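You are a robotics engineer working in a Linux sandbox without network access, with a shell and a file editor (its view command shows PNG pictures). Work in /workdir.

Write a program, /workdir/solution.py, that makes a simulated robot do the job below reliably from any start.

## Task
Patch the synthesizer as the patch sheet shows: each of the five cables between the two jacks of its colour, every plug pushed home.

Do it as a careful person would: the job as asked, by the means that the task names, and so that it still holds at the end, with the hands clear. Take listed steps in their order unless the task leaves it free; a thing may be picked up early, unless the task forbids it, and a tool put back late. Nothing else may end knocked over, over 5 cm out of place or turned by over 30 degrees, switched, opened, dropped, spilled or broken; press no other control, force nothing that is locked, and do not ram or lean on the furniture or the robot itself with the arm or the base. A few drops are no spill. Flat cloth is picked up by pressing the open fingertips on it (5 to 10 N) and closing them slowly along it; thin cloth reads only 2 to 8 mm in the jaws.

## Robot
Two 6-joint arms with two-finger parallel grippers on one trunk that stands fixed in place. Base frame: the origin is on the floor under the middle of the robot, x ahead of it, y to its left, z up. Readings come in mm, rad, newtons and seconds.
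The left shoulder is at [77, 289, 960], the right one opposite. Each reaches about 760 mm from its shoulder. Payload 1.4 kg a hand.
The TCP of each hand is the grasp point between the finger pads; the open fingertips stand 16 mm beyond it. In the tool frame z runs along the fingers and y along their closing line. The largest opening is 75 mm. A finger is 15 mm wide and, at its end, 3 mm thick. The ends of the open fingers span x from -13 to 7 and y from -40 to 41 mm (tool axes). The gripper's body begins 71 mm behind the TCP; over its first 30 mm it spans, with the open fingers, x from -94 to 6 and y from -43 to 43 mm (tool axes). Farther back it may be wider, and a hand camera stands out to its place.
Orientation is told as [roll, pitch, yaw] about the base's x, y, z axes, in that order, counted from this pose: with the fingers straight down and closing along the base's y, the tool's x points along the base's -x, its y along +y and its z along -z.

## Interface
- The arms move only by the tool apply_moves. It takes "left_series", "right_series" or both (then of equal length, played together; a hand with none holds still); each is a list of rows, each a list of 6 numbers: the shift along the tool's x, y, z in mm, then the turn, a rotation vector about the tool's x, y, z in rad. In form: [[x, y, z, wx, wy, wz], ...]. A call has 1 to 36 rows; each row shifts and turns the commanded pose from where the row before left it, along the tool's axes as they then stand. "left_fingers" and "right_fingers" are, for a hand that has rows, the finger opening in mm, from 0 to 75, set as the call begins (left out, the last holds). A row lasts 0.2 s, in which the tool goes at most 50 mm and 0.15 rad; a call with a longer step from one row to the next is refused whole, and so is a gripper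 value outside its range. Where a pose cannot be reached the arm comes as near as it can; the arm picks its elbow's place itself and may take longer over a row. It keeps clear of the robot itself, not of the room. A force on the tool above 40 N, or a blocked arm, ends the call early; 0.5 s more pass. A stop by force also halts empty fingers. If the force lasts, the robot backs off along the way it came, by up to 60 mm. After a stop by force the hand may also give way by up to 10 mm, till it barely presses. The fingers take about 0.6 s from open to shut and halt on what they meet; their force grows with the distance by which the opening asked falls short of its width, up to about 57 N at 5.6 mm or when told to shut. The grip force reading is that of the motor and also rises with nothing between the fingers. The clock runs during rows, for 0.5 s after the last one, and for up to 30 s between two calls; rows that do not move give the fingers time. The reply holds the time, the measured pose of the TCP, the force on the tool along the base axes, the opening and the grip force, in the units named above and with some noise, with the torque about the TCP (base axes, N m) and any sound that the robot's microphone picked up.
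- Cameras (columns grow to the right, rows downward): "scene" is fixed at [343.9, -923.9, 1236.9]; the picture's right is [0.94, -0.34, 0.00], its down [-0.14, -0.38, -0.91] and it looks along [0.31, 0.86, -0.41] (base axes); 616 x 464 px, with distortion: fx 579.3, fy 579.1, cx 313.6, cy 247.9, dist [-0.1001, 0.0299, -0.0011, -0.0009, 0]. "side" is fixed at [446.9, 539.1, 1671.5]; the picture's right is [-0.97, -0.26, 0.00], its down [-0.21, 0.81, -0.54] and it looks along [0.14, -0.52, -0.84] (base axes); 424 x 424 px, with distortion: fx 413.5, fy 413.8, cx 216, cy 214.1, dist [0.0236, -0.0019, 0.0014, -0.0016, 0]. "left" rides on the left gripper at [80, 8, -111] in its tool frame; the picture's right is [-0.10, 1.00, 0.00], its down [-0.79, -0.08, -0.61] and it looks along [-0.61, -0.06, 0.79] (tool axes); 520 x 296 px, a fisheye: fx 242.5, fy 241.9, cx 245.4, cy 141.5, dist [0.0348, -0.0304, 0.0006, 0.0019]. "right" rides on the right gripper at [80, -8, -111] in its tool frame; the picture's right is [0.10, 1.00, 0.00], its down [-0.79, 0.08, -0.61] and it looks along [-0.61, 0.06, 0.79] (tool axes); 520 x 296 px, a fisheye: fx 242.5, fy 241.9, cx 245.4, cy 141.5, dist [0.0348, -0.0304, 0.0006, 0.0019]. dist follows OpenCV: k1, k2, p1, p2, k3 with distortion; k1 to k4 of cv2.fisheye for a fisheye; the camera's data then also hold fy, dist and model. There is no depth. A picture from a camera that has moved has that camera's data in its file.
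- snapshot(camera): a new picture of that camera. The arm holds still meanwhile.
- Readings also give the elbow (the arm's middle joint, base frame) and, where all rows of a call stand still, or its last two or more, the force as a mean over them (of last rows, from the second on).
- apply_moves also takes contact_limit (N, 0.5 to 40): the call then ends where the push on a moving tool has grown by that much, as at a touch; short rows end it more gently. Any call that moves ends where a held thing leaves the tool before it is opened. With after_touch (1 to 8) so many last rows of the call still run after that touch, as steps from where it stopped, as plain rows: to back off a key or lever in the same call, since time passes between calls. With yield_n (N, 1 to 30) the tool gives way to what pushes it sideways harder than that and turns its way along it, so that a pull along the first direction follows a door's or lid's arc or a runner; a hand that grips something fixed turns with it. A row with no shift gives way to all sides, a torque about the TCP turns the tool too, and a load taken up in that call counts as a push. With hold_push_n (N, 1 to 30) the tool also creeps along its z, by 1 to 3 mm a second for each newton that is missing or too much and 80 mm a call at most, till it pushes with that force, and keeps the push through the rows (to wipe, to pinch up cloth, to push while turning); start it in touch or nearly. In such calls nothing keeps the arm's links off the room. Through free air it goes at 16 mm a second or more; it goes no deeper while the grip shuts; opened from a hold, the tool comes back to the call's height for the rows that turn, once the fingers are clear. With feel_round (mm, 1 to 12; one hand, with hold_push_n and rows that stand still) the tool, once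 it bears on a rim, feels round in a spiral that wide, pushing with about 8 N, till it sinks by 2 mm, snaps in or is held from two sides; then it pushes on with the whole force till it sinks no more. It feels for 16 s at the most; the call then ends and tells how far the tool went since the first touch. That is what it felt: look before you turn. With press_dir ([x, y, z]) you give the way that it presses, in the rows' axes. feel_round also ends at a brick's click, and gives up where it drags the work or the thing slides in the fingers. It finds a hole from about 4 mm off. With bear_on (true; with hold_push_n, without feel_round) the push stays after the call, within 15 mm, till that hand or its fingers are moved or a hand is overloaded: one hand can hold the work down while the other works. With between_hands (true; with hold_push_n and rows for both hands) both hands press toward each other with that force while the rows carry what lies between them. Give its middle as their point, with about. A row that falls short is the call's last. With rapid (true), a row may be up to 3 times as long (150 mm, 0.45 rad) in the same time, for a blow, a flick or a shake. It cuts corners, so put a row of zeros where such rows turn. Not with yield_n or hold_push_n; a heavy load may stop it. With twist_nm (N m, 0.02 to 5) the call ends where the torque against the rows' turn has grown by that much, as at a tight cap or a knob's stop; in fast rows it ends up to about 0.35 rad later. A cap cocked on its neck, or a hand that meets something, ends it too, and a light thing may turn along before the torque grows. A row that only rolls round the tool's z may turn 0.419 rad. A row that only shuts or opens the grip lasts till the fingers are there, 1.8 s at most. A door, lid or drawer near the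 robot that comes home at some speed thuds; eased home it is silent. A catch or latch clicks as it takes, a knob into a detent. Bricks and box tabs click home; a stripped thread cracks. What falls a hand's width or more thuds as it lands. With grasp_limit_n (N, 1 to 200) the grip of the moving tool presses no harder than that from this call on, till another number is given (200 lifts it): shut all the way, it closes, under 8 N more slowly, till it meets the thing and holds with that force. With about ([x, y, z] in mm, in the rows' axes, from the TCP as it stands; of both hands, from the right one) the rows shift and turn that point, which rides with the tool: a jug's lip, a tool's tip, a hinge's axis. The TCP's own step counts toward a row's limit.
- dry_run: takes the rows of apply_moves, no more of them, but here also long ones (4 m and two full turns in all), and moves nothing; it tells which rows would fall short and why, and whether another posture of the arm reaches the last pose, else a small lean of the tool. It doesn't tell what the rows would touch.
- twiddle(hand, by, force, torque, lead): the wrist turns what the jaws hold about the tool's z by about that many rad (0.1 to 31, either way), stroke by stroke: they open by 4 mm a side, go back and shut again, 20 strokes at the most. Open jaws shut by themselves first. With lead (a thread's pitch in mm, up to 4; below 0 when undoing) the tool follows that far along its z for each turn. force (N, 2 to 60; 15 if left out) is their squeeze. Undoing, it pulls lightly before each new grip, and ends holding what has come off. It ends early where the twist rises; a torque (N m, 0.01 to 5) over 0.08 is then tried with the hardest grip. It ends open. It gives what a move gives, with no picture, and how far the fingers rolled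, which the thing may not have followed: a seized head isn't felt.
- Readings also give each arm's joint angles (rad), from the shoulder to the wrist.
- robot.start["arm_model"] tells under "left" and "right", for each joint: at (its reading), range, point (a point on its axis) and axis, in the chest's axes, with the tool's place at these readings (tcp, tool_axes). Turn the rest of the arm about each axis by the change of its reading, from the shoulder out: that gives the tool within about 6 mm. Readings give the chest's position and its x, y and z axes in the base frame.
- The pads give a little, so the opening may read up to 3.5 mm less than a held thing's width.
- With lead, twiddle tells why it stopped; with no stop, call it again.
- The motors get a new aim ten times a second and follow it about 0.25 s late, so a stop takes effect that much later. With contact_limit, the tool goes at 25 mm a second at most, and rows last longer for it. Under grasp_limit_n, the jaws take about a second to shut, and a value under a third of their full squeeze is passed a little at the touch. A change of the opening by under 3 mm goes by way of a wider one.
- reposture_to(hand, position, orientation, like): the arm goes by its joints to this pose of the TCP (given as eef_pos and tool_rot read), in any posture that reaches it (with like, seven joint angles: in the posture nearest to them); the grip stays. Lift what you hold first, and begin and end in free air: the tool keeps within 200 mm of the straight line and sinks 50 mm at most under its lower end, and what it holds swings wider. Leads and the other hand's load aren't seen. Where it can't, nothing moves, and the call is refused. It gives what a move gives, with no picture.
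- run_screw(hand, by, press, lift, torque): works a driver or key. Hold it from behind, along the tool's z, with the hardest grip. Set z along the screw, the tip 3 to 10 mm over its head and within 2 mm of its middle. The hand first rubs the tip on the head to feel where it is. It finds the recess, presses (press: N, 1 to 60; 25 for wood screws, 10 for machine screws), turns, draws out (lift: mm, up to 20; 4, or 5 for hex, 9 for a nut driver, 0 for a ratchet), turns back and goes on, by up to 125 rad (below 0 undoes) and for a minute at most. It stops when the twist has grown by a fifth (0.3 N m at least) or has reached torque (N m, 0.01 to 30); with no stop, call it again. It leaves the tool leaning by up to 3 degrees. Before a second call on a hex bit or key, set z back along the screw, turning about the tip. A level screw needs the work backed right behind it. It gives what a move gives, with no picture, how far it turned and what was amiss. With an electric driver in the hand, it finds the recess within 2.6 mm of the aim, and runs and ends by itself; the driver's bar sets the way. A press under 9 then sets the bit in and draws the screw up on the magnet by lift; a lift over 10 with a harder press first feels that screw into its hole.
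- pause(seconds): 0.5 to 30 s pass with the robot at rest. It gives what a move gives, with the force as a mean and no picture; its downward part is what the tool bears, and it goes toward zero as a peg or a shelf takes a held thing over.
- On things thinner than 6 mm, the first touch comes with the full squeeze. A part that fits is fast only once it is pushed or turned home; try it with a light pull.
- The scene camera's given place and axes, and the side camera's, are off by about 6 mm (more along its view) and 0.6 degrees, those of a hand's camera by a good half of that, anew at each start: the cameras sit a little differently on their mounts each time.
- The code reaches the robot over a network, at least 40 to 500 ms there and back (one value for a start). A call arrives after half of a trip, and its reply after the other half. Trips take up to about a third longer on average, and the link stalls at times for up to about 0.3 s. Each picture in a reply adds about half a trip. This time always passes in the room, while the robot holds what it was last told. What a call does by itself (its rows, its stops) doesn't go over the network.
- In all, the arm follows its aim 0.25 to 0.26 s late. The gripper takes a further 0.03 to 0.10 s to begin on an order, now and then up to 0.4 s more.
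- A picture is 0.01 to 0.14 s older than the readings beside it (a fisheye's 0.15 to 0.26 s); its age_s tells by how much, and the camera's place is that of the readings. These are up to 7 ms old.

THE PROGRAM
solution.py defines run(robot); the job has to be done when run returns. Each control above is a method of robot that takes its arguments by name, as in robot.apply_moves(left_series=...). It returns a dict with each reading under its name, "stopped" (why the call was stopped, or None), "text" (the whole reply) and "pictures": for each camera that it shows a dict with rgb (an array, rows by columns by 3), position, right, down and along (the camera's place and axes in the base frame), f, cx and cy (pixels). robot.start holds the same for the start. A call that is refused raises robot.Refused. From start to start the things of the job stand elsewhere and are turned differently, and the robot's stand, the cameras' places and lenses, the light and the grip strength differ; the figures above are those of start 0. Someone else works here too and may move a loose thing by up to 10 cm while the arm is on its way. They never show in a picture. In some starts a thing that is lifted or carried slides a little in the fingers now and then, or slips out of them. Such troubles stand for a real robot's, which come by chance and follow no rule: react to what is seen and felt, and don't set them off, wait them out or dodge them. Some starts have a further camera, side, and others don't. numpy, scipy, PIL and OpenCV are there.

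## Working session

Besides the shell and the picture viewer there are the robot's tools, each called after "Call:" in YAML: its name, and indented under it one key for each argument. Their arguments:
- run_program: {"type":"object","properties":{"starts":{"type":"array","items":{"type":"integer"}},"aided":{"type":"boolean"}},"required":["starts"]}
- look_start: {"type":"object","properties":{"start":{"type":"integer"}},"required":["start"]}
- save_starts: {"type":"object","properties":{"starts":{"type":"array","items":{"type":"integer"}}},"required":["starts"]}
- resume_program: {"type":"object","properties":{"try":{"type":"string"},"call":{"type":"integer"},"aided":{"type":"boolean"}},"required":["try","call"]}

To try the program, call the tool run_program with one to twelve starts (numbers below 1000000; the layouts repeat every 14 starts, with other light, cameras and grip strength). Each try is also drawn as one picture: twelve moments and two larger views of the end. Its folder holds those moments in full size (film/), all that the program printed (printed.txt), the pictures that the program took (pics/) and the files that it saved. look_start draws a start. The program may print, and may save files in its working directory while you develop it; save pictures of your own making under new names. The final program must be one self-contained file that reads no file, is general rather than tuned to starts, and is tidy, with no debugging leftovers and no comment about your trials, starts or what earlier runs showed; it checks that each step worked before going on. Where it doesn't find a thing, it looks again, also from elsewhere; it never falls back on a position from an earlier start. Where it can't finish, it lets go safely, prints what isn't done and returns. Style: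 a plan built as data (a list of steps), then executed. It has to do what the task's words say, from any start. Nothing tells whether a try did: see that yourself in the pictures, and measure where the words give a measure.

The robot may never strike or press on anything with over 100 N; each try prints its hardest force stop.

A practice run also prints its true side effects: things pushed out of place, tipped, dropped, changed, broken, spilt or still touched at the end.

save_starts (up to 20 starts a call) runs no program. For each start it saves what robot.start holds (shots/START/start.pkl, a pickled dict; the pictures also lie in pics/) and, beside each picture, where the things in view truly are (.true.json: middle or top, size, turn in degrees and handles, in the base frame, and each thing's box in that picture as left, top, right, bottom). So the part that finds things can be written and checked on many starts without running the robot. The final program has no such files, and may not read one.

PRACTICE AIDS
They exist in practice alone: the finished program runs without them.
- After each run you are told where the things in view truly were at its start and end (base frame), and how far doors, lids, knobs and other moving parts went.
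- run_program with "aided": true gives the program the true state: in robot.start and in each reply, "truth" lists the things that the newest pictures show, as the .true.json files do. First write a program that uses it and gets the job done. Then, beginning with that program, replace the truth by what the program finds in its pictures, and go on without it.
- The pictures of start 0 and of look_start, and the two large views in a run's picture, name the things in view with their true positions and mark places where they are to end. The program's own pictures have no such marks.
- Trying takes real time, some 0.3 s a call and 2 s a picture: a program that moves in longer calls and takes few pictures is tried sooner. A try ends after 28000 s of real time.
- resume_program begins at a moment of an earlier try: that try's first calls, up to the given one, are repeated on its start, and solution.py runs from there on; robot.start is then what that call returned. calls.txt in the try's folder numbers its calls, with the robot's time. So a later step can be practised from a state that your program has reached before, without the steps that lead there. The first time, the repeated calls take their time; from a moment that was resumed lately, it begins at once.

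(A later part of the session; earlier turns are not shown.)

```bash
cd /workdir; wc -l src/*.py; cat src/f_plan.py
```

```text
   158 src/a_geo.py
   266 src/b_cam.py
   200 src/c_arm.py
   420 src/d_world.py
    47 src/e_sheet.py
   245 src/e_sight.py
    83 src/e_upright.py
   418 src/f_plan.py
   599 src/g_work.py
   103 src/z_run.py
  2539 total


# ---------------------------------------------------------------- grasps
# A plug's pose has its origin at the pin's tip and its z axis toward the cable. In a grasp its y axis is the
# closing line, and lean is the angle from the pin to the fingers (above 0 with the camera on the pin's side).

FINGERS_FROM = 24.  # from the pin's tip to where the fingers begin
STEEP = rad(60)
SEATING_LEANS = range(45, 81, 5)
NARROW, WIDE = 20., 28.
HANGING_LEG = 225.  # how far the pins hang below the middle of their cable
CABLE_DROP, CABLE_BEND = 321., 68.  # a cable that hangs from a plug: its straight part with the other plug, and its bend
LANE = 70.  # how far apart the plugs of a cable are laid
FREE = np.array([[-100., -600.], [250., 600.]])  # the part of the table on which things may be laid (panel frame)

# How a plug may be let go (degrees): the rise of its cable's end, and the hand's roll about it.
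LAY_POSTURES = [(0, 0), (-20, 0), (20, 0), (0, -20), (0, 20), *itertools.product((30, 60), (0, -30, 30, -60, 60, -90, 90))]

Seat = namedtuple("Seat", "cost turn mouth")
Haul = namedtuple("Haul", "path lay other")  # poses that lay a hanging plug as other, then the lay of the held one


def cheapest(options, judge, most):
    """The best result that judge(option) gives with its added cost, of options that come with rising costs; or None."""
    least, best = np.inf, None
    for cost, option in itertools.islice(options, most):
        if cost + 1 > least:
            break
        extra, result = judge(option) or (np.inf, None)
        if cost + extra < least:
            least, best = cost + extra, result
    log(f"    cheapest {least:.1f}")  # DEV
    return best


@functools.cache
def layings():
    """All places and headings in which a plug might be laid, from above in the panel frame."""
    x, y, turn = np.array(list(itertools.product(range(-83, 240, 20), range(-576, 577, 24), rad(range(-180, 180, 15))))).T
    return np.c_[x, y], np.c_[np.cos(turn), np.sin(turn)]


def footing(middles, backs):
    """What it costs to lay plugs so, for the edges near them; and which of them lie on the panel."""
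    body = middles + np.array([-12, 12])[:, None, None] * backs
    case, mat, free = (box_distance(body, box) for box in (CASE[:, :2], MAT[:, :2], FREE))
    on_panel = ((case < -12) & (body[..., 0] < KNOBS[0, 0] - 12)).all(0)
    beside = ((case > 24) & (abs(mat) > 19) & (free < 0)).all(0)
    cost = 60 / np.maximum(case.min(0) - 20, 1) + 20 / np.maximum(-free.max(0), 1)
    return np.where(on_panel, 0, np.where(beside, cost, np.inf)), on_panel


def nearness(course, others):
    """For courses of points (points by courses by 2), how near each comes to any of the others."""
    if not len(others):
        return np.full(course.shape[1], 999.)
    return KDTree(others).query(course)[0].min(0)


def plug_pose(tip, back, roll=0.):
    """With no roll, the y axis is level and the x axis points down."""
    across = unit(np.cross(UP, back)) if abs(back[2]) < .999 else np.array([0., 1., 0.])
    across = rot(np.asarray(back) * roll) @ across
    return Pose(tip, np.array([np.cross(across, back), across, back]).T)


@functools.lru_cache(maxsize=1000)
def in_hand(lean, bite=PLUG_RADIUS):
    """A plug's pose in the tool frame when the fingertips reach past its axis by bite."""
    axes, side = rot([0, np.pi + lean, 0]), np.sign(lean)
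    corners = finger_corners(1, 0)[0] @ axes
    return Pose(axes @ [side * ((side * corners[:, 0]).max() - bite), 0, corners[:, 2].min() - FINGERS_FROM], axes)


def lean_of(held):
    return np.arctan2(-held.R[0, 2], -held.R[2, 2])


def fingertips(opening):
    return np.concatenate([finger_corners(side, opening)[0] for side in (-1, 1)])


def tips_at(point, axes):
    """The tool's pose with these axes that has the lowest part of the shut fingertips at this point."""
    tips = fingertips(0) @ axes.T
    return Pose(point - tips[tips[:, 2] < tips[:, 2].min() + .5].mean(0), axes)


class Touch:
    """A pose of a hand with its fingertips on the ground, or height above it."""

    def __init__(self, bench, arm, tool, opening, cost=0., height=0., away=UP):
        self.bench, self.arm, self.tool, self.opening = bench, arm, tool, opening
        self.cost, self.height, self.away = cost, height, away

    def hover(self, height=40.):
        """A pose to come from and to go back to, pitched as little as the wrist allows; or None."""
        outward = heading(azimuth(self.tool.p - SHOULDER[self.arm.hand]))
        for pitch, way in itertools.product(rad([0, 6, 12, 18]), (-self.tool.R[:, 2], self.away, UP)):
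            pose = Pose(self.tool.p + height * way, rot(pitch * np.cross(outward, UP)) @ self.tool.R)
            if (way[2] > .3 and self.bench.can_take(self.arm, pose, self.opening)
                    and min(self.bench.clearance(self.arm, pose, self.opening)) > 3):
                return pose
        return None


class Grasp(Touch):
    """A way for an arm to take a plug where it lies; the closing jaws turn the plug by skew.

    Where the plug is off the ground the fingers go deeper, by spare at most; the lower finger keeps nearer to it.
    """

    def __init__(self, bench, arm, plug, lean, roll=0., skew=0., spare=0.):
        self.plug, self.lean, self.roll, self.skew, self.spare, self.direct = plug, lean, roll, skew, spare, False
        self.point, back = plug.at(FINGERS_FROM + 5), rot([0, 0, skew]) @ plug.back
        pose = plug_pose(self.point - (FINGERS_FROM + 5) * back, back, roll + np.pi * (lean < 0))
        tool = pose @ in_hand(lean).inv()
        height = (tool @ fingertips(2 * PLUG_RADIUS))[:, 2].min() - min(bench.ground(self.point), plug.lowest())
        self.bite = PLUG_RADIUS + min(height, 0) / max(abs(pose.R[2, 0]), .3)
        self.deeper = min(max(height, 0) / max(-tool.R[2, 2], .3), spare)
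        self.held = in_hand(lean, round(self.bite, 1)).shifted([0, 0, -self.deeper])
        tool = (pose @ self.held.inv()).shifted(tool.R[:, 1] * np.clip(6 * tool.R[2, 1], -3, 3))
        super().__init__(bench, arm, tool, WIDE, 0., height + self.deeper * tool.R[2, 2], -np.sign(lean) * pose.R[:, 0])

    def again(self, plug):
        """The same grasp for a plug that lies a little differently."""
        grasp = Grasp(self.bench, self.arm, plug, self.lean, self.roll, self.skew, self.spare)
        grasp.opening, grasp.direct = self.opening, self.direct
        return grasp


class Planner(Sight):
    """Chooses how to take, lay down and put in plugs."""

    def room_for(self, touch, spare=3.):
        """The hand's least clearance at this touch; below 0 if the arm cannot take it."""
        arm = touch.arm
        if not self.can_take(arm, touch.tool, touch.opening, spare):
            return -1
        on_case = self.ground(touch.tool @ [0, 0, 16]) > self.mat
        tips, rest = self.clearance(arm, touch.tool.shifted(8 * on_case * UP), touch.opening)
        room = min(3 * tips - 6, rest - 5)
        return room if room < 0 or touch.hover() else -1

    # -- seating

    def seat_for(self, arm, held, jack, turns=rad(np.arange(-82.5, 83, 7.5)), slants=(0,)):
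        """The plug's best pose at the jack's mouth for this hold, with its cost; or None."""
        place, front, seats = self.panel @ jack_place(jack), azimuth(self.panel.R[:, 0]), []
        for slant, turn in itertools.product(slants, turns):
            mouth = Pose(place, rot([0, 0, front + turn]) @ rot([0, slant, 0]))
            home, entered, high = (mouth.shifted(h * UP) @ held.inv() for h in (HOME, ENTERED, 40))
            if self.can_take(arm, home, NARROW, 10, .1) and self.can_take(arm, high, NARROW, 5, .05):
                tips, rest = self.clearance(arm, entered, NARROW)
                if tips > 1.5 and rest > 1:
                    cost = abs(turn) + .7 * abs(arm.joints(home)[4]) + 8 / min(rest + 4, 25) + 5 / min(tips, 9)
                    seats.append(Seat(cost + 30 * abs(slant), turn, mouth))
        return min(seats, key=lambda seat: seat.cost, default=None)

    def seating_costs(self, jack):
        """What it costs to put a plug into this jack, for each hand and lean (degrees) that can."""
        seats = {(hand, lean): self.seat_for(arm, in_hand(rad(lean)), jack)
                 for hand, arm in self.arms.items() for lean in SEATING_LEANS}
        return {key: seat.cost + 2 * abs(rad(key[1]) - STEEP) + 2.5 * (key[1] > 75) for key, seat in seats.items() if seat}

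    # -- taking a plug

    def choose_grasp(self, plug, seating, clutter=np.zeros((0, 3))):
        """The best way to take a plug, or None. A direct grasp can go into the jack as it is."""
        flat, options, best = max(1 - 1.5 * abs(plug.back[2]), 0), [], None
        rolls = range(-45, 46, 5) if flat > .5 else range(-180, 180, 15)
        leans = [*SEATING_LEANS, *range(90, 141, 10), *range(-40, -141, -10)]
        for hand, lean, roll, skew in itertools.product(HANDS, leans, rolls, range(-36, 37, 12)):
            if norm(plug.middle - SHOULDER[hand]) < 800:
                anew = 6 + abs(abs(lean) - 80) / 60 + 3 * (lean < 0 or all(key[0] != hand for key in seating))
                cost = seating.get((hand, lean), anew) + abs(roll) * flat / 40 + abs(skew) / 15
                options.append((cost, hand, lean, roll, skew))
        for cost, hand, lean, roll, skew in sorted(options):
            if best and cost > best.cost:
                break
            arm, deepest = self.arms[hand], None
            for spare, (opening, extra) in itertools.product((7, 2, -2), ((WIDE, 0), (NARROW, 1.5))):
                grasp = Grasp(self, arm, plug, rad(lean), rad(roll), rad(skew), spare)
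                grasp.opening, deepest = opening + abs(skew) / 6, deepest or grasp
                bite = grasp.bite + min(spare, 0)
                grasp.direct = (hand, lean) in seating and bite > 3.5
                grasp.cost = cost + .7 * (PLUG_RADIUS - bite) + 4 * ((hand, lean) in seating and not grasp.direct)
                grasp.cost += extra + (deepest.deeper - grasp.deeper) / 6
                if grasp is deepest and (best and grasp.cost > best.cost or not self.can_take(arm, grasp.tool, opening)):
                    break
                room = self.room_for(grasp) if bite > .8 and not (best and grasp.cost > best.cost) else -1
                if room >= 0:
                    in_the_way = min(inside_hand(grasp.tool.inv() @ clutter, grasp.opening, 2.5).sum(), 30)
                    stretch = max(14 - inverse(hand, grasp.tool)[1], 0)
                    grasp.cost += in_the_way / 6 + 12 / (min(room, 20) + 3) - .5 + stretch / 8
                    best = grasp if best is None or grasp.cost < best.cost else best
        if best:  # DEV
            log(f"grasp {best.arm.hand} lean {np.degrees(best.lean):.0f} roll {np.degrees(best.roll):.0f} skew {np.degrees(best.skew):.0f} bite {best.bite:.1f} direct {best.direct} cost {best.cost:.1f} room {self.room_for(best):.1f} open {best.opening} deeper {best.deeper:.1f} clutter {inside_hand(best.tool.inv() @ clutter, best.opening, 2.5).sum()}/{len(clutter)}")  # DEV
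        return best

    # -- laying a plug down

    def from_above(self, points):
        return (self.panel.inv() @ points)[..., :2]

    def laid(self, costs, middles, backs):
        """Plugs that lie so, each with its cost, the cheapest first."""
        for i in np.argsort(costs)[:np.isfinite(costs).sum()]:
            point = self.panel @ [*middles[i], 0]
            yield costs[i], Plug([*point[:2], self.ground(point) + PLUG_RADIUS], self.panel.R @ [*backs[i], 0])

    def stages(self, plug, goal, others, anchor, caged):
        """Places to lay this plug on its way to the goal, clear of the others; anchor is where its other end is seated.

        A plug that is let go swings toward its cable; one that stays caged between the fingers does not.
        """
        middles, backs = layings()
        start, goal, tail = self.from_above([plug.middle, goal, plug.at(190) if anchor is None else anchor])
        costs, on_panel = footing(middles, backs)
        on_nut = nearness(middles + np.array([-10, 0, 10])[:, None, None] * backs, JACK_PLACES[:, :2]) < 17
        costs += on_panel * np.where(on_nut, np.inf, 1 if caged else 4)
        costs += norm(middles - start) / 150 + norm(middles - goal) / 200
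        costs += (.7 if caged else 1.5) * np.arccos(np.clip((unit(tail - middles) * backs).sum(1), -1, 1))
        span = norm(middles + 64 * backs - tail)
        if anchor is None:
            costs += np.maximum(span - 200, 0) / 50
        else:
            costs += np.where(span > 235, np.inf, abs(span - 175) / (120 if caged else 40))
        for jack in self.seated:
            if norm(jack_place(jack)[:2] - tail) > 1:
                costs += 3 * box_crossed(loop_box(jack)[:, :2], start, middles)
        course = middles + np.array([-20, 20, 70])[:, None, None] * backs
        costs += np.maximum(65 - nearness(course, self.from_above(others)), 0) / 10
        return self.laid(costs, middles, backs)

    def direct_take(self, plug, seating, skews):
        """The cost and the grasp with which a plug that lies so, give or take these skews, goes straight into its jack."""
        for (hand, lean), cost in sorted(seating.items(), key=lambda item: item[1]):
            if norm((plug.middle - SHOULDER[hand])[:2]) < 570:
                takes = (Grasp(self, self.arms[hand], plug, rad(lean), 0, skew) for skew in skews)
                if all(self.room_for(take) > 4 and self.off_loops(take.arm, take.tool, WIDE) > -5 for take in takes):
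                    return cost - min(seating.values()), Grasp(self, self.arms[hand], plug, rad(lean))
        return None

    def lay_as(self, arm, lean, plug, postures):
        """The cost and the grasp in which a plug that is held with this lean is laid so, flat if that can be."""
        for rise, roll in rad(postures):
            lift = max(MIDDLE * np.sin(rise) + PIN_RADIUS, (MIDDLE - PLUG_LENGTH) * np.sin(rise) + 3, PLUG_RADIUS) - PLUG_RADIUS
            lay = Grasp(self, arm, Plug(plug.middle + lift * UP, plug.back + np.tan(rise) * UP), lean, roll)
            if self.room_for(lay) > 12 and self.off_loops(arm, lay.tool, WIDE) > -5:
                return 2 * abs(rise) + 2 * abs(roll), lay
        return None

    def choose_lay(self, arm, lean, seating, stages):
        """The grasp in which to lay down a plug that is held with this lean, for a direct grasp; or None."""
        def judge(plug):
            take = self.direct_take(plug, seating, (0, -.25, .25))
            lay = take and self.lay_as(arm, lean, plug, LAY_POSTURES)
            return lay and (take[0] + lay[0], lay[1])

        lay = cheapest(stages, judge, 2500)
        if lay: log("stage", told(self, lay))  # DEV
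        return lay

    def choose_turn(self, arm, lean, seating, stages):
        """A lay, and the direct grasp to which the hand can turn there with the plug between its fingers; or None."""
        own = {key: cost for key, cost in seating.items() if key[0] == arm.hand}

        def judge(plug):
            take = self.direct_take(plug, own, (0,))
            lay = take and self.lay_as(arm, lean, plug, [(0, 0), (-20, 0), (20, 0)])
            return lay and (take[0] + lay[0], (lay[1], take[1]))

        turn = cheapest(stages, judge, 2500)
        if turn: log("turn", told(self, turn[0]), "to", np.degrees(turn[1].lean))  # DEV
        return turn

    # -- laying a whole cable out

    def lanes(self, goal, others, staying, panel_is_free):
        """Places to lay a cable out in a U, as a plug midway between its two; its way to the goal should miss what is staying."""
        middles, backs = layings()
        aside, goal = LANE / 2 * backs @ [[0, 1], [-1, 0]], self.from_above(goal)
        (costs, on_panel), (more, also) = (footing(middles + side * aside, backs) for side in (-1, 1))
        course = np.array([middles + ahead * backs + side * aside for ahead in (-24, 20, 60, 100, 140, 170) for side in (-1, 1)])
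        from_case, room = box_distance(course, CASE[:, :2]), nearness(course, self.from_above(others))
        clear = np.where(on_panel & also, panel_is_free & (from_case.max(0) < 0) & (course[..., 0].max(0) < KNOBS[0, 0]),
                         (from_case.min(0) > 15) & (box_distance(course, FREE).max(0) < 0))
        costs += more + norm(middles - goal) / 100 + 8 * on_panel + np.maximum(70 - room, 0) / 15
        costs += 5 * (nearness(np.linspace(middles, np.tile(goal, (len(middles), 1)), 20), self.from_above(staying)) < 25)
        return self.laid(np.where(clear & (room > 35), costs, np.inf), middles, backs)

    def lane_plugs(self, lane, seating):
        """The two plugs of a lane and what it will cost to take them; or None."""
        plugs, total = [], 0
        for side in (-1, 1):
            point = lane.middle + side * LANE / 2 * np.cross(UP, lane.back)
            plug = Plug([*point[:2], self.ground(point) + PLUG_RADIUS], lane.back)
            take = self.direct_take(plug, seating, (0, -.2, .2))
            others = (Grasp(self, arm, plug, rad(lean)) for arm in self.arms.values() for lean in (90, 105, 120))
            if not take and (self.hemmed_in(plug) or not any(self.room_for(grasp, 15) > 12 for grasp in others)):
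                return None
            plugs.append(plug)
            total += min(take[0] / 2, 1.5) if take else 2
        return total, plugs

    def hemmed_in(self, plug):
        """Whether a plug lies on the synthesizer, or before or behind it."""
        return abs(self.from_above(plug.middle)[1]) < CASE[1, 1] + 20

    def hang_over(self, arm, held, like, points):
        """Poses, turned little from this one, in which the pin at the far end of the held plug's cable hangs at these points."""
        outward = heading(azimuth(points[0] - SHOULDER[arm.hand]))
        for pitch, yaw in sorted(itertools.product((0, .2, .4, .6, .8, 1, -.3), (0, -.3, .3, -.6, .6)), key=norm):
            axes = rot(pitch * np.cross(outward, UP)) @ rot(yaw * UP) @ like.R
            back = axes @ held.R[:, 2]
            half = np.arccos(-back[2]) / 2
            fall = CABLE_BEND * (np.sin(half) * unit(back * [1, 1, 0]) - np.cos(half) * UP) - CABLE_DROP * UP
            poses = [Pose(point - fall - axes @ (held @ [0, 0, PLUG_LENGTH]), axes) for point in points]
            if all(self.can_take(arm, pose, 12, 6, .06) for pose in poses):
                return poses
        return None

    def choose_haul(self, arm, held, seating, lanes):
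        """How to lay out a cable that hangs from its held plug; or None."""
        def judge(lane):
            cost, plugs = self.lane_plugs(lane, seating) or (0, [])
            for plug, other in itertools.permutations(plugs, 2):
                lay = self.lay_as(arm, lean_of(held), plug, LAY_POSTURES[:5])
                points = [other.tip + ahead * lane.back + rise * UP
                          for ahead, rise in ((0, 90), (0, 25), (0, -10), (35, -45), (85, -95), (135, -145))]
                path = lay and self.hang_over(arm, held, lay[1].tool, points)
                if path:
                    return cost + lay[0], Haul(path, lay[1], other)
            return None

        haul = cheapest(lanes, judge, 1500)
        if haul: log("haul", told(self, haul.lay), "other", self.from_above(haul.other.middle))  # DEV
        return haul

    # -- taking a cable

    def pinch_at(self, arm, point, tangent):
        """The best way to close the fingertips on a cable on the mat, or None."""
        point, best = np.r_[point[:2], self.mat], None
        for turn in rad(np.arange(-60, 61, 7.5)):
            yaw = azimuth(point - SHOULDER[arm.hand]) + turn
            skew = np.arcsin(abs(np.cross(heading(yaw), tangent)[2]))
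            for tilt in rad(np.arange(12, 57, 4)) if skew < rad(42) else ():
                touch = Touch(self, arm, tips_at(point, tool_axes(yaw, tilt)), WIDE)
                room = self.room_for(touch, 6)
                if room >= 3:
                    touch.cost = 2 * skew + tilt + 12 / (min(room, 20) + 3)
                    best = touch if best is None or touch.cost < best.cost else best
                    break
        return best

    def choose_pinch(self, points, tangents, off_middle):
        """The best way to take a cable near its middle, or None."""
        pinches = []
        for i, arm in itertools.product(np.flatnonzero(off_middle < 22), self.arms.values()):
            pinch = self.pinch_at(arm, points[i], tangents[i])
            if pinch:
                pinch.cost += off_middle[i] / 10
                pinches.append(pinch)
        best = min(pinches, key=lambda pinch: pinch.cost, default=None)
        if best:  # DEV
            log(f"pinch {best.arm.hand} at {self.panel.inv() @ best.tool @ [6, 0, 16]} tilt {np.degrees(np.arccos(-best.tool.R[2, 2])):.0f} yaw {np.degrees(azimuth(best.tool.R[:, 2])):.0f} cost {best.cost:.1f} room {self.room_for(best):.0f}")  # DEV
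        return best

    def choose_drag(self, points, off_middle):
        """Touches along which a fingertip, set down inside the bend of a cable, draws it nearer; or None."""
        options = []
        for i, arm, turn, length in itertools.product(np.flatnonzero(off_middle < 40), self.arms.values(),
                                                      rad(np.arange(-75, 76, 15)), (70, 100, 130)):
            shoulder, inward = SHOULDER[arm.hand], points[norm(points - points[i]) < 50].mean(0) - points[i]
            way = heading(azimuth(shoulder - points[i]) + turn)
            start, end = (np.r_[(points[i] + ahead * way)[:2], self.mat] for ahead in (-14, length))
            room = box_distance(self.panel.inv() @ np.linspace(start, end, 6), CASE).min()
            if (norm(points - start).min() > 11 and unit(inward) @ way < -.3 and room > 45
                    and box_distance((self.panel.inv() @ end)[:2], MAT[:, :2]) < -30 and norm(start - shoulder) < 755):
                cost = off_middle[i] / 15 + norm(start - shoulder) / 30 + norm(end - shoulder) / 20 + 150 / room + length / 60
                options.append((cost, arm, start, end))
        for _, arm, start, end in sorted(options, key=lambda option: option[0])[:120]:
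            outward = azimuth(start - SHOULDER[arm.hand])
            ways = itertools.product(rad([0, -15, 15]), rad(range(15, 66, 5)), rad(range(-80, 81, 20)))
            hooks = (tool_axes(outward + turn, tilt) @ rot([0, 0, roll])
                     for turn, tilt, roll in sorted(ways, key=lambda way: abs(way[0]) + way[1] + abs(way[2])))
            hooks = (axes for axes in hooks if self.room_for(Touch(self, arm, tips_at(start, axes), 0), 4) >= 0)
            for axes, upright in itertools.product(itertools.islice(hooks, 8), (.3, 0, .5)):
                path = [Touch(self, arm, tips_at(start + share * (end - start),
                                                 rot(share * upright * np.cross(UP, heading(outward))) @ axes), 0)
                        for share in np.linspace(0, 1, 16)]
                if all(self.room_for(touch) >= 0 for touch in path):
                    log(f"drag {arm.hand} from {self.panel.inv() @ start} to {self.panel.inv() @ end} tilt {np.degrees(np.arccos(-axes[2, 2])):.0f} roll {np.degrees(np.arcsin(axes[2, 1])):.0f} upright {upright}")  # DEV
                    return path
        return None

    def choose_lane(self, pinch, seating, lanes):
        """The plugs of a cable that hangs from this pinch as they will lie, and poses that lay it out; or None."""
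        arm, tilt = pinch.arm, np.arccos(-pinch.tool.R[2, 2])

        def judge(lane):
            cost, plugs = self.lane_plugs(lane, seating) or (0, [])
            first = lane.tip - PLUG_RADIUS * UP
            for turn, more in itertools.product(rad([90, -90, 75, -75, 60, -60, 45, -45]), (0, .2, .4)) if plugs else ():
                outward = heading(azimuth(first - SHOULDER[arm.hand]))
                axes = rot(more * np.cross(outward, UP)) @ tool_axes(azimuth(lane.back) + turn, tilt)
                path = [tips_at(first + ahead * lane.back + (HANGING_LEG - ahead) * UP, axes) for ahead in range(-20, 190, 25)]
                path.append(path[-1].shifted(20 * lane.back - 8 * UP))
                if (all(self.can_take(arm, pose, WIDE) and min(self.clearance(arm, pose, WIDE)) > 12 for pose in path[::-1])
                        and Touch(self, arm, path[-1], WIDE).hover()):
                    return cost + 3 * abs(np.cos(turn)) + 2 * more, (plugs, path)
            return None

        lane = cheapest(lanes, judge, 1500)
        if lane: log("lane", [self.from_above(p.middle) for p in lane[0]], f"heading {np.degrees(azimuth(lane[0][0].back @ self.panel.R)):.0f} yaw {np.degrees(azimuth(lane[1][0].R[:, 2])):.0f}")  # DEV
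        return lane
```

```bash
cd /workdir; sed -n 1,420p src/g_work.py
```

```text
# ---------------------------------------------------------------- the work

# Places round the synthesizer to look at for loose plugs (panel frame).
ZONES = np.array([[-30, 280, -45], [-30, -280, -45], [175, -20, -45], [0, 0, 10], [-105, 0, -45],
                  [130, 260, -45], [130, -260, -45]])
# Where a sheet that stands behind the mat has its drawing.
SHEET = np.array([[400 + z / 2, y, z] for y in range(-240, 241, 60) for z in (20, 100, 180)])
HANGING = 420.  # how high a plug is lifted for its whole cable to hang
# How a held plug may differ from what is expected: shifts along its axes, then its axis toward its x and y.
HOLD_SPREAD = np.array([3, 2.5, 5, .15, .03])
# Where the pin is tried, one try after the other (mm from the jack's middle).
PROBES = ((0, 0, 0), (0, 0, 0), (-1.3, 0, 0), (0, 1.3, 0), (0, -1.3, 0), (1.3, 0, 0))


def differs(eyes, spot, views):
    """From 0 to 1, how much a look from these eyes adds to the earlier looks at the spot."""
    angles = [np.arccos(np.clip(unit(eyes - spot) @ unit(view.pose.p - spot), -1, 1)) for view in views]
    return np.min([np.ones(len(eyes))] + [(angle / rad(45)) ** 2 for angle in angles], 0)


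class Patcher(Planner):
    """Finds, takes and seats plugs."""

    def __init__(self, robot):
        super().__init__(robot)
        self.patch = {}  # the two jacks of each colour
        self.lying = {colour: [] for colour in COLOURS}  # where loose plugs were last seen
        self.strewn = {}  # points along each cable that has not been touched yet
        self.home, self.doubted = set(), set()  # the jacks whose plugs snapped in; those that may have popped since
        self.held, self.spread = None, None  # the held plug's pose in the tool frame, and how unsure that is
        self.setbacks, self.moves = Counter(), Counter()  # for each colour: failed steps, and times it was laid anew
        self.dragged = False  # whether the last thing done to a whole cable was to drag it

    # -- finding

    def look_at(self, spot, views):
        """Add a picture of a spot on the table to these views, from a new direction."""
        earlier = [view for view in views if self.in_sight(view, spot[None])[0] and norm(view.pose.p - spot) < FARTHEST_LOOK]

        def worth(eyes, jacks):
            steepness = np.minimum(unit(eyes - spot)[:, 2] / .7, 1) ** 2
            return differs(eyes, spot, earlier) * steepness * (1 + np.minimum(jacks, 6) / 8) / np.maximum(norm(eyes - spot), 230)

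        view = self.view_from_best(self.arms.values(), spot, worth)
        if view:
            views.append(view)

    def sheet_views(self):
        """Pictures in which the patch sheet may show: from the fixed cameras, then from the hands."""
        for arm in self.arms.values():
            self.park(arm)
        yield from map(self.picture, self.fixed)
        for y, arm in itertools.product((0, 100, -100, 200, -200), self.arms.values()):
            poses = [self.panel @ Pose([x, y, z], tool_axes(rad(yaw), rad(tilt))) for x, z, yaw, tilt in itertools.product(
                (40, -40, -120), (130, 200), range(-60, 61, 10), (45, 60, 75))]
            poses = [pose for pose in poses if self.can_take(arm, pose, 12, 10, .1) and min(self.clearance(arm, pose, 12)) > 40]
            poses.sort(key=lambda pose: -in_open_view(arm.lens, arm.lens.project(self.panel @ SHEET, pose @ arm.camera), 8).sum())
            self.park(self.other(arm))
            path = poses and self.route(arm, poses[0], 12)
            if path:
                arm.play(path, rest=2)
                yield self.picture(arm.hand)

    def read_sheet(self, views):
        """The two jacks of each colour."""
        patch = next(filter(None, map(read_drawing, itertools.chain(views, self.sheet_views()))), None)
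        if patch is None:
            raise Trouble("the patch sheet cannot be read")
        return patch

    def survey(self):
        views = []
        for spot in self.panel @ ZONES[[0, 2, 1]]:
            for _ in range(2):
                self.look_at(spot, views)
        for colour in COLOURS:
            self.lying[colour] = self.loose_plugs(views, colour)
            self.strewn[colour] = self.cable_on_mat(views, colour, 1)[0]
            check_lying(self, colour, self.lying[colour])  # DEV
        for colour in COLOURS:
            if not self.lying[colour]:
                with contextlib.suppress(Trouble):
                    self.locate(colour)
        return views

    def locate(self, colour):
        """Look for a colour's loose plugs: where they were last seen, then all round. Gives the pictures."""
        spots, views = list(self.panel @ ZONES), []
        if self.lying[colour]:
            last = np.mean([plug.middle for plug in self.lying[colour]], 0)
            spots = [last] + sorted(spots, key=lambda spot: norm(spot - last))
        for spot in spots:
            for _ in range(2):
                self.look_at(spot, views)
            plugs = self.loose_plugs(views[-6:], colour)
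            if plugs and (plugs[-1].evidence < 1.25 or len(plugs) == 1 and self.anchor(colour) is None):
                self.look_at(plugs[-1].middle, views)
                plugs = self.loose_plugs(views[-6:], colour)
            plugs = [plug for plug in plugs if plug.evidence > 1.1]
            check_lying(self, colour, plugs)  # DEV
            if plugs:
                self.lying[colour] = plugs
                return views[-6:]
        raise Trouble(f"no loose {colour} plug is in sight")

    def trace(self, colour, views):
        """Points along a loose cable, its direction at each, and about how far each is from its middle."""
        ends = [plug.middle for plug in self.lying[colour]]
        for least in (1, 2):
            points, tangents = self.cable_on_mat(views, colour, least)
            from_ends = cdist(points, ends).min(1)
            if least == 1 and len(points):
                for _ in range(2):
                    self.look_at(points[from_ends.argmax()], views)
        log("trace", len(points), len(points) and (from_ends.max(), self.panel.inv() @ points[from_ends.argmax()]))  # DEV
        return points, tangents, max(from_ends.max(initial=0), 150) - from_ends

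    def anchor(self, colour):
        """Where a plug of this colour is seated, or None."""
        return next((self.panel @ jack_place(jack) for jack in self.seated if self.seated[jack] == colour), None)

    def stages_for(self, colour, seating, start, lane=None):
        """The places to lay a plug of this colour, clear of the other loose plugs and their cables."""
        others = [plug.at(s) for other in COLOURS for plug in self.lying[other] for s in range(0, 200, 30)
                  if other != colour or lane is None and s < 60 and norm(plug.middle - start) > 45]
        others += [point for other in self.strewn if other != colour for point in self.strewn[other]]
        return self.stages(seating, start, np.array(others), self.anchor(colour), lane)

    # -- taking and laying down

    def refit(self, grasp, colour):
        """The grasp, corrected by a look from the hand that hovers over the plug."""
        before = grasp.plug
        view = self.picture(grasp.arm.hand)
        view.doubt, view.spread = .3, 0

        def prior(plug):
            return np.r_[(plug.middle - before.middle) / [3, 3, 1], (plug.back - before.back) / [.15, .15, .05]]

        windows = [Window(view, colour, self.panel, before.middle)]
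        plug = fit_plug(windows, before, prior)
        evidence = plug_evidence(windows, plug)
        log(f"refit by {plug.middle - before.middle} turn {np.degrees(wrap(azimuth(plug.back) - azimuth(before.back))):.0f} evidence {evidence:.2f} {windows[0].agreement(plug)}")  # DEV
        if evidence < 0:
            raise Trouble("the plug is no longer where it was seen")
        refitted = grasp.again(plug)
        fits = evidence > .3 and self.can_take(grasp.arm, refitted.tool, grasp.opening, 0, 0) and refitted.hover()
        return refitted if fits else grasp

    def set_down(self, touch, force):
        """Bring the hand from its hover to a touch. Gives the shift that the command needs there."""
        arm, hover = touch.arm, touch.hover()
        near = touch.tool.nudged(.2 * hover.minus(touch.tool))
        arm.line(near, step=10, rest=2)
        trim = .7 * (near.p - arm.pose.p) * [1, 1, 0]
        if arm.joints(touch.tool.shifted(trim - 2 * UP), 0, 0) is None:
            trim = np.zeros(3)
        target = touch.tool.shifted(trim)
        if touch.height < 1.5:
            target = arm.pressing(target.shifted(-2 * UP), [0, 0, 16], force)
        with contextlib.suppress(Trouble):
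            arm.line(target, step=4, rest=2)
        log("set down off by", arm.pose.minus(touch.tool) * [1, 1, 1, 57, 57, 57])  # DEV
        return trim

    def take(self, grasp, colour):
        """Pick a plug up."""
        arm, plug = grasp.arm, grasp.plug
        self.park(self.other(arm))
        self.travel(arm, grasp.hover(), fingers=grasp.opening)
        grasp = self.refit(grasp, colour)
        self.set_down(grasp, 3)
        arm.grip(0)
        if not 7 < arm.opening < 14:
            opening = arm.opening
            self.let_go(arm, grasp.opening, grasp.hover())
            raise Trouble(f"the plug's body is not in the jaws (they read {opening:.1f} mm)")
        self.holder, self.trail = arm, [grasp.hover()]
        self.held, self.spread = grasp.held, HOLD_SPREAD * (1 + grasp.deeper / 13)
        self.lying[colour] = [other for other in self.lying[colour] if other is not plug] or [plug]
        self.strewn.pop(colour, None)
        arm.line(grasp.hover(), step=15, rest=2)
        check_hand(self, arm, colour, grasp.held)  # DEV
        self.check_grip()

    def check_grip(self):
        if not 7 < self.holder.opening < 14:
            raise Trouble("the plug has slipped")

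    def lean(self):
        """The angle from the held plug's pin to the fingers."""
        return np.arctan2(-self.held.R[0, 2], -self.held.R[2, 2])

    def let_go(self, arm, opening, backoff):
        arm.grip(opening)
        self.holder = self.held = None
        arm.line(backoff, step=12)

    def lay(self, lay, colour):
        """Lay the held plug down."""
        self.travel(lay.arm, lay.hover(), load=self.held.p)
        self.check_grip()
        self.set_down(lay, 1)
        self.let_go(lay.arm, NARROW, lay.hover())
        self.lying[colour] = [lay.plug]
        film(self)  # DEV

    def bring_along(self, lay):
        """Lift the held plug till its cable hangs, and lay the other plug out beside the place for this one."""
        arm, y = self.holder, (self.panel.inv() @ lay.plug.middle)[1]
        lifted = self.raised(arm, arm.pose, self.mat + HANGING - arm.pose.p[2], 12)
        self.travel(arm, lifted)
        film(self)  # DEV
        for x, lane, lower in ((150, 0, 0), (-50, LANE, 0), (-50, LANE, 55), (0, LANE, 105), (60, LANE, 160), (110, LANE, 210)):
            place = self.panel @ [x, y - np.sign(y) * lane, HANGING - PANEL_HEIGHT - lower]
            hanging_from = lay.plug.at(PLUG_LENGTH + 45)
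            self.travel(arm, self.raised(arm, lay.tool.shifted(place - hanging_from), 0, 12))
            arm.play([], rest=8 if x < 0 else 1)
            film(self)  # DEV

    def holds_cable(self, arm, colour):
        """Whether the jaws feel a cable, or the hand's camera sees it right at the fingertips."""
        if arm.opening > .6:
            return True
        view = self.picture(arm.hand)
        spots = arm.pose @ np.array(list(itertools.product(range(-4, 9, 2), range(-6, 7, 2), range(14, 24, 2))))
        log("holds", view.sample(view.colour(colour), view.project(spots)).mean())  # DEV
        return view.sample(view.colour(colour), view.project(spots)).mean() > .1

    def lay_by_the_middle(self, pinch, lane, colour):
        """Lift a loose cable by its middle and lay it out where its plugs are easy to take."""
        arm, (plug, path) = pinch.arm, lane
        self.park(self.other(arm))
        self.travel(arm, pinch.hover(), fingers=pinch.opening)
        self.set_down(pinch, 6)
        film(self, arm)  # DEV
        arm.grip(0)
        self.holder, self.trail = arm, [pinch.hover()]
        self.strewn.pop(colour, None)
        arm.line(pinch.hover(), step=10, rest=2)
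        for pose in (pinch.tool, path[0]):
            self.travel(arm, self.raised(arm, pose, HANGING_LEG + 100 + self.mat - pose.p[2], 0))
            film(self)  # DEV
            if not self.holds_cable(arm, colour):
                self.holder = None
                raise Trouble("the cable does not hang from the fingertips")
        self.lying[colour] = [plug]
        arm.line(path[0], step=15, rest=12)
        film(self)  # DEV
        arm.follow(path[1:], 15, rest=2)
        film(self)  # DEV
        self.let_go(arm, WIDE, Touch(self, arm, path[-1], WIDE).hover())
        film(self)  # DEV

    def drag(self, path):
        """Slide the shut fingertips over the mat, and a cable with them."""
        arm = path[0].arm
        self.park(self.other(arm))
        self.travel(arm, path[0].hover(), fingers=0)
        trim = self.set_down(path[0], 2)
        film(self, arm)  # DEV
        arm.play([arm.pressing(touch.tool.shifted(trim - 2 * UP), [0, 0, 16], 2) for touch in path[1:]], rest=2)
        film(self, arm)  # DEV
        arm.line(path[-1].hover(), step=8)

    def move_whole_cable(self, colour, seating, grasp, views):
        """Take one step toward laying a loose cable out beside the synthesizer, by its middle or by a plug."""
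        points, tangents, off_middle = self.trace(colour, views)
        pinch, drag = self.choose_pinch(points, tangents, off_middle), None
        if pinch is None or pinch.cost > 2.4 - self.setbacks[colour] / 5 and not self.dragged:
            drag = self.choose_drag(points, off_middle)
        touch = pinch or drag and drag[-1]
        lane = touch and self.choose_lane(touch, self.stages_for(colour, seating, touch.tool.p, 0))
        lay = grasp and self.choose_lay(grasp.arm, grasp.lean, self.stages_for(colour, seating, grasp.point, LANE))
        self.dragged = bool(lane and drag)
        if self.dragged:
            self.drag(drag)
        elif lane and not (lay and self.setbacks[colour] % 3 == 2):
            self.lay_by_the_middle(pinch, lane, colour)
            self.moves[colour] += 1
        elif lay and (grasp.bite > 2.3 or self.setbacks[colour]):
            self.take(grasp, colour)
            self.bring_along(lay)
            self.lay(lay, colour)
            self.moves[colour] += 1
        else:
            raise Blocked(f"no hand gets at the {colour} cable")

    def fetch(self, colour, jack):
        """Take a plug so that it can go into the jack, or else make that easier. Tells whether a plug is held."""
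        views, seating, place = self.locate(colour), self.seating_costs(jack), self.panel @ jack_place(jack)
        for plug, own in itertools.product(self.lying[colour], self.patch[colour]):
            if plug.back[2] > .8 and norm(self.panel.inv() @ plug.tip - jack_place(own) - ENTERED * UP) < 10:
                self.seated[own] = colour
                return False
        grasps = [self.choose_grasp(plug, seating, self.clutter(views, plug)) for plug in self.lying[colour]]
        grasp = min(filter(None, grasps), key=lambda g: g.cost + norm(g.point - place) / 12, default=None)
        awkward = not all(g and g.bite > 3.5 for g in grasps) or (self.panel.inv() @ grasp.point)[0] > CASE[1, 0] and not grasp.direct
        if self.anchor(colour) is None and awkward and (self.moves[colour] < 3 or grasp is None):
            self.move_whole_cable(colour, seating, grasp, views)
            return False
        if grasp and grasp.direct:
            self.take(grasp, colour)
            return True
        lay = grasp and self.choose_lay(grasp.arm, grasp.lean, self.stages_for(colour, seating, grasp.point))
        if lay:
            self.take(grasp, colour)
            self.lay(lay, colour)
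        elif self.anchor(colour) is not None and self.setbacks[colour] > 1:
            self.unplug(colour, seating)
        else:
            raise Blocked(f"no hand gets at the {colour} plug")
        return False

    # -- seating

    def watch(self, arm, spot, views):
        """A picture of a spot just over the panel from this arm, as much from the side as the others allow."""
        def worth(eyes, jacks):
            way = unit(eyes - spot)
            value = differs(eyes, spot, views) * np.minimum(jacks, 8) * (jacks > 4) * norm(way[:, :2]) ** 2
            if self.holder:
                value *= .3 + abs(way @ self.holder.pose.R[:, 1])
            return value * np.clip((way[:, 2] - .15) / .2, 0, 1) / norm(eyes - spot)

        return self.view_from_best([arm], spot, worth)

    def fit_hold(self, colour, view, outlines, spread):
        """Fit the held plug to a new picture and to earlier outlines. Gives the outlines that show it."""
        self.check_grip()
        if view is None or view.doubt > 1.5:
            return outlines
        tried = outlines + [Outline(view, colour, self.holder.pose, self.held)]
        held, shown = fit_upright(tried, self.held, FINGERS_FROM + 6, spread)
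        axis = held.R[:, 2]  # DEV
        log(f"hold {held.p} was {self.held.p} lean {np.degrees(np.arctan2(-axis[0], -axis[2])):.1f} side {np.degrees(axis[1]):.1f} {shown} from {self.panel.inv() @ view.pose.p}")  # DEV
        if not shown[-1]:
            return outlines
        self.held = held
        check_hand(self, self.holder, colour, held, False)  # DEV
        return list(itertools.compress(tried, shown))

    def measure_hold(self, colour):
        """Find how the plug sits in the hand, from two looks of the other. Gives the outlines."""
        arm, views, outlines = self.holder, [], []
        for _ in range(4):
            view = self.watch(self.other(arm), arm.pose @ self.held @ [0, 0, PIN + 2], views)
            views += [view] if view else []
            outlines = self.fit_hold(colour, view, outlines, self.spread)
            if len(outlines) > 1:
                break
        if not outlines:
            raise Trouble("the plug does not show in the hand")
        return outlines

    def line_up(self, colour, mouth, outlines):
        """Bring the pin just over the jack, as the other hand's camera sees it. Gives the shift that the command needs."""
        arm, trim = self.holder, 0.
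        for _ in range(3):
            trim = arm.approach(mouth.shifted(5 * UP) @ self.held.inv(), UP, .6, trim)
            before = self.held
            self.fit_hold(colour, self.look(self.other(arm)), outlines[:-1], HOLD_SPREAD / 2)
            if norm(((arm.pose @ self.held.p) - (arm.pose @ before.p))[:2]) < .6:
                break
        return trim

    def enter(self, mouth, trim):
        """Let the pin down into the jack, lightly. Tells whether it is in."""
        arm = self.holder
        tool = (mouth @ self.held.inv()).shifted(trim)
        arm.play([arm.pressing(tool.shifted(h * UP), self.held.p, max(-h / 2.5, 0)) for h in (3, 1, -1, -3, -5, -7)], rest=3)
        log("enter tip", arm.pose @ self.held.p - mouth.p, arm.force)  # DEV
        return (arm.pose @ self.held.p - mouth.p)[2] < -4.8 and arm.force[2] < 8

    def push(self, mouth, most):
        """Push the entered plug straight down, harder and harder, up to this force. Tells whether it snapped."""
        arm, held, before = self.holder, self.held, self.ear.home
        entered = arm.pose @ held.p

        def at(height):
            return Pose([*entered[:2], mouth.p[2] + height], mouth.R) @ held.inv()

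        for force in range(5, most + 1, 3):
            depth = max((arm.pose @ held.p - mouth.p)[2] - 1.5, HOME - 3)
            arm.line(arm.pressing(at(depth), held.p, force), rest=3)
            log("push", force, "tip", arm.pose @ held.p - mouth.p, arm.force, self.ear.home - before)  # DEV
            if self.ear.home > before or norm(arm.force) > force + 10:
                break
        arm.line(at(max((arm.pose @ held.p - mouth.p)[2], HOME)), rest=2)
        return self.ear.home > before

    def grip_anew(self, mouth):
        """Take a fresh hold of the plug that stands in the jack, as steep as the arm allows. Gives the upright mouth."""
        arm, tip = self.holder, self.holder.pose @ self.held.p
        upright = Pose(mouth.p, rot([0, 0, azimuth(mouth.R[:, 0])]))
        plug = Pose([*tip[:2], max(tip[2], mouth.p[2] + ENTERED - 2)], upright.R)
        for held in (in_hand(rad(lean)) for lean in (65, 70, 75, 80)):
            if all(self.can_take(arm, plug.shifted(h * UP) @ held.inv(), NARROW, 5, .08) for h in (0, HOME - ENTERED)):
                arm.line(arm.pose, rest=2)
                arm.grip(16)
                arm.line(plug @ held.inv(), step=4, rest=2)
                arm.line((plug @ held.inv()).shifted(.7 * (plug.p - arm.pose @ held.p)), rest=2)
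                arm.grip(0)
                self.held = held
                log("regrip", arm.pose @ held.p - plug.p)  # DEV
                self.check_grip()
                return upright
        return mouth

    def push_home(self, mouth):
        """Push the entered plug till it snaps, with a fresh hold where it jams or the hand lacks room. Tells whether it did."""
        tips, rest = self.clearance(self.holder, mouth.shifted(HOME * UP) @ self.held.inv(), NARROW)
        snapped = self.push(mouth, 17 if tips > 2 and rest > 7 else 5)
        for most in (17, 17, 20):
            if not snapped:
                mouth = self.grip_anew(mouth)
                snapped = self.push(mouth, most)
        self.withdraw()
```

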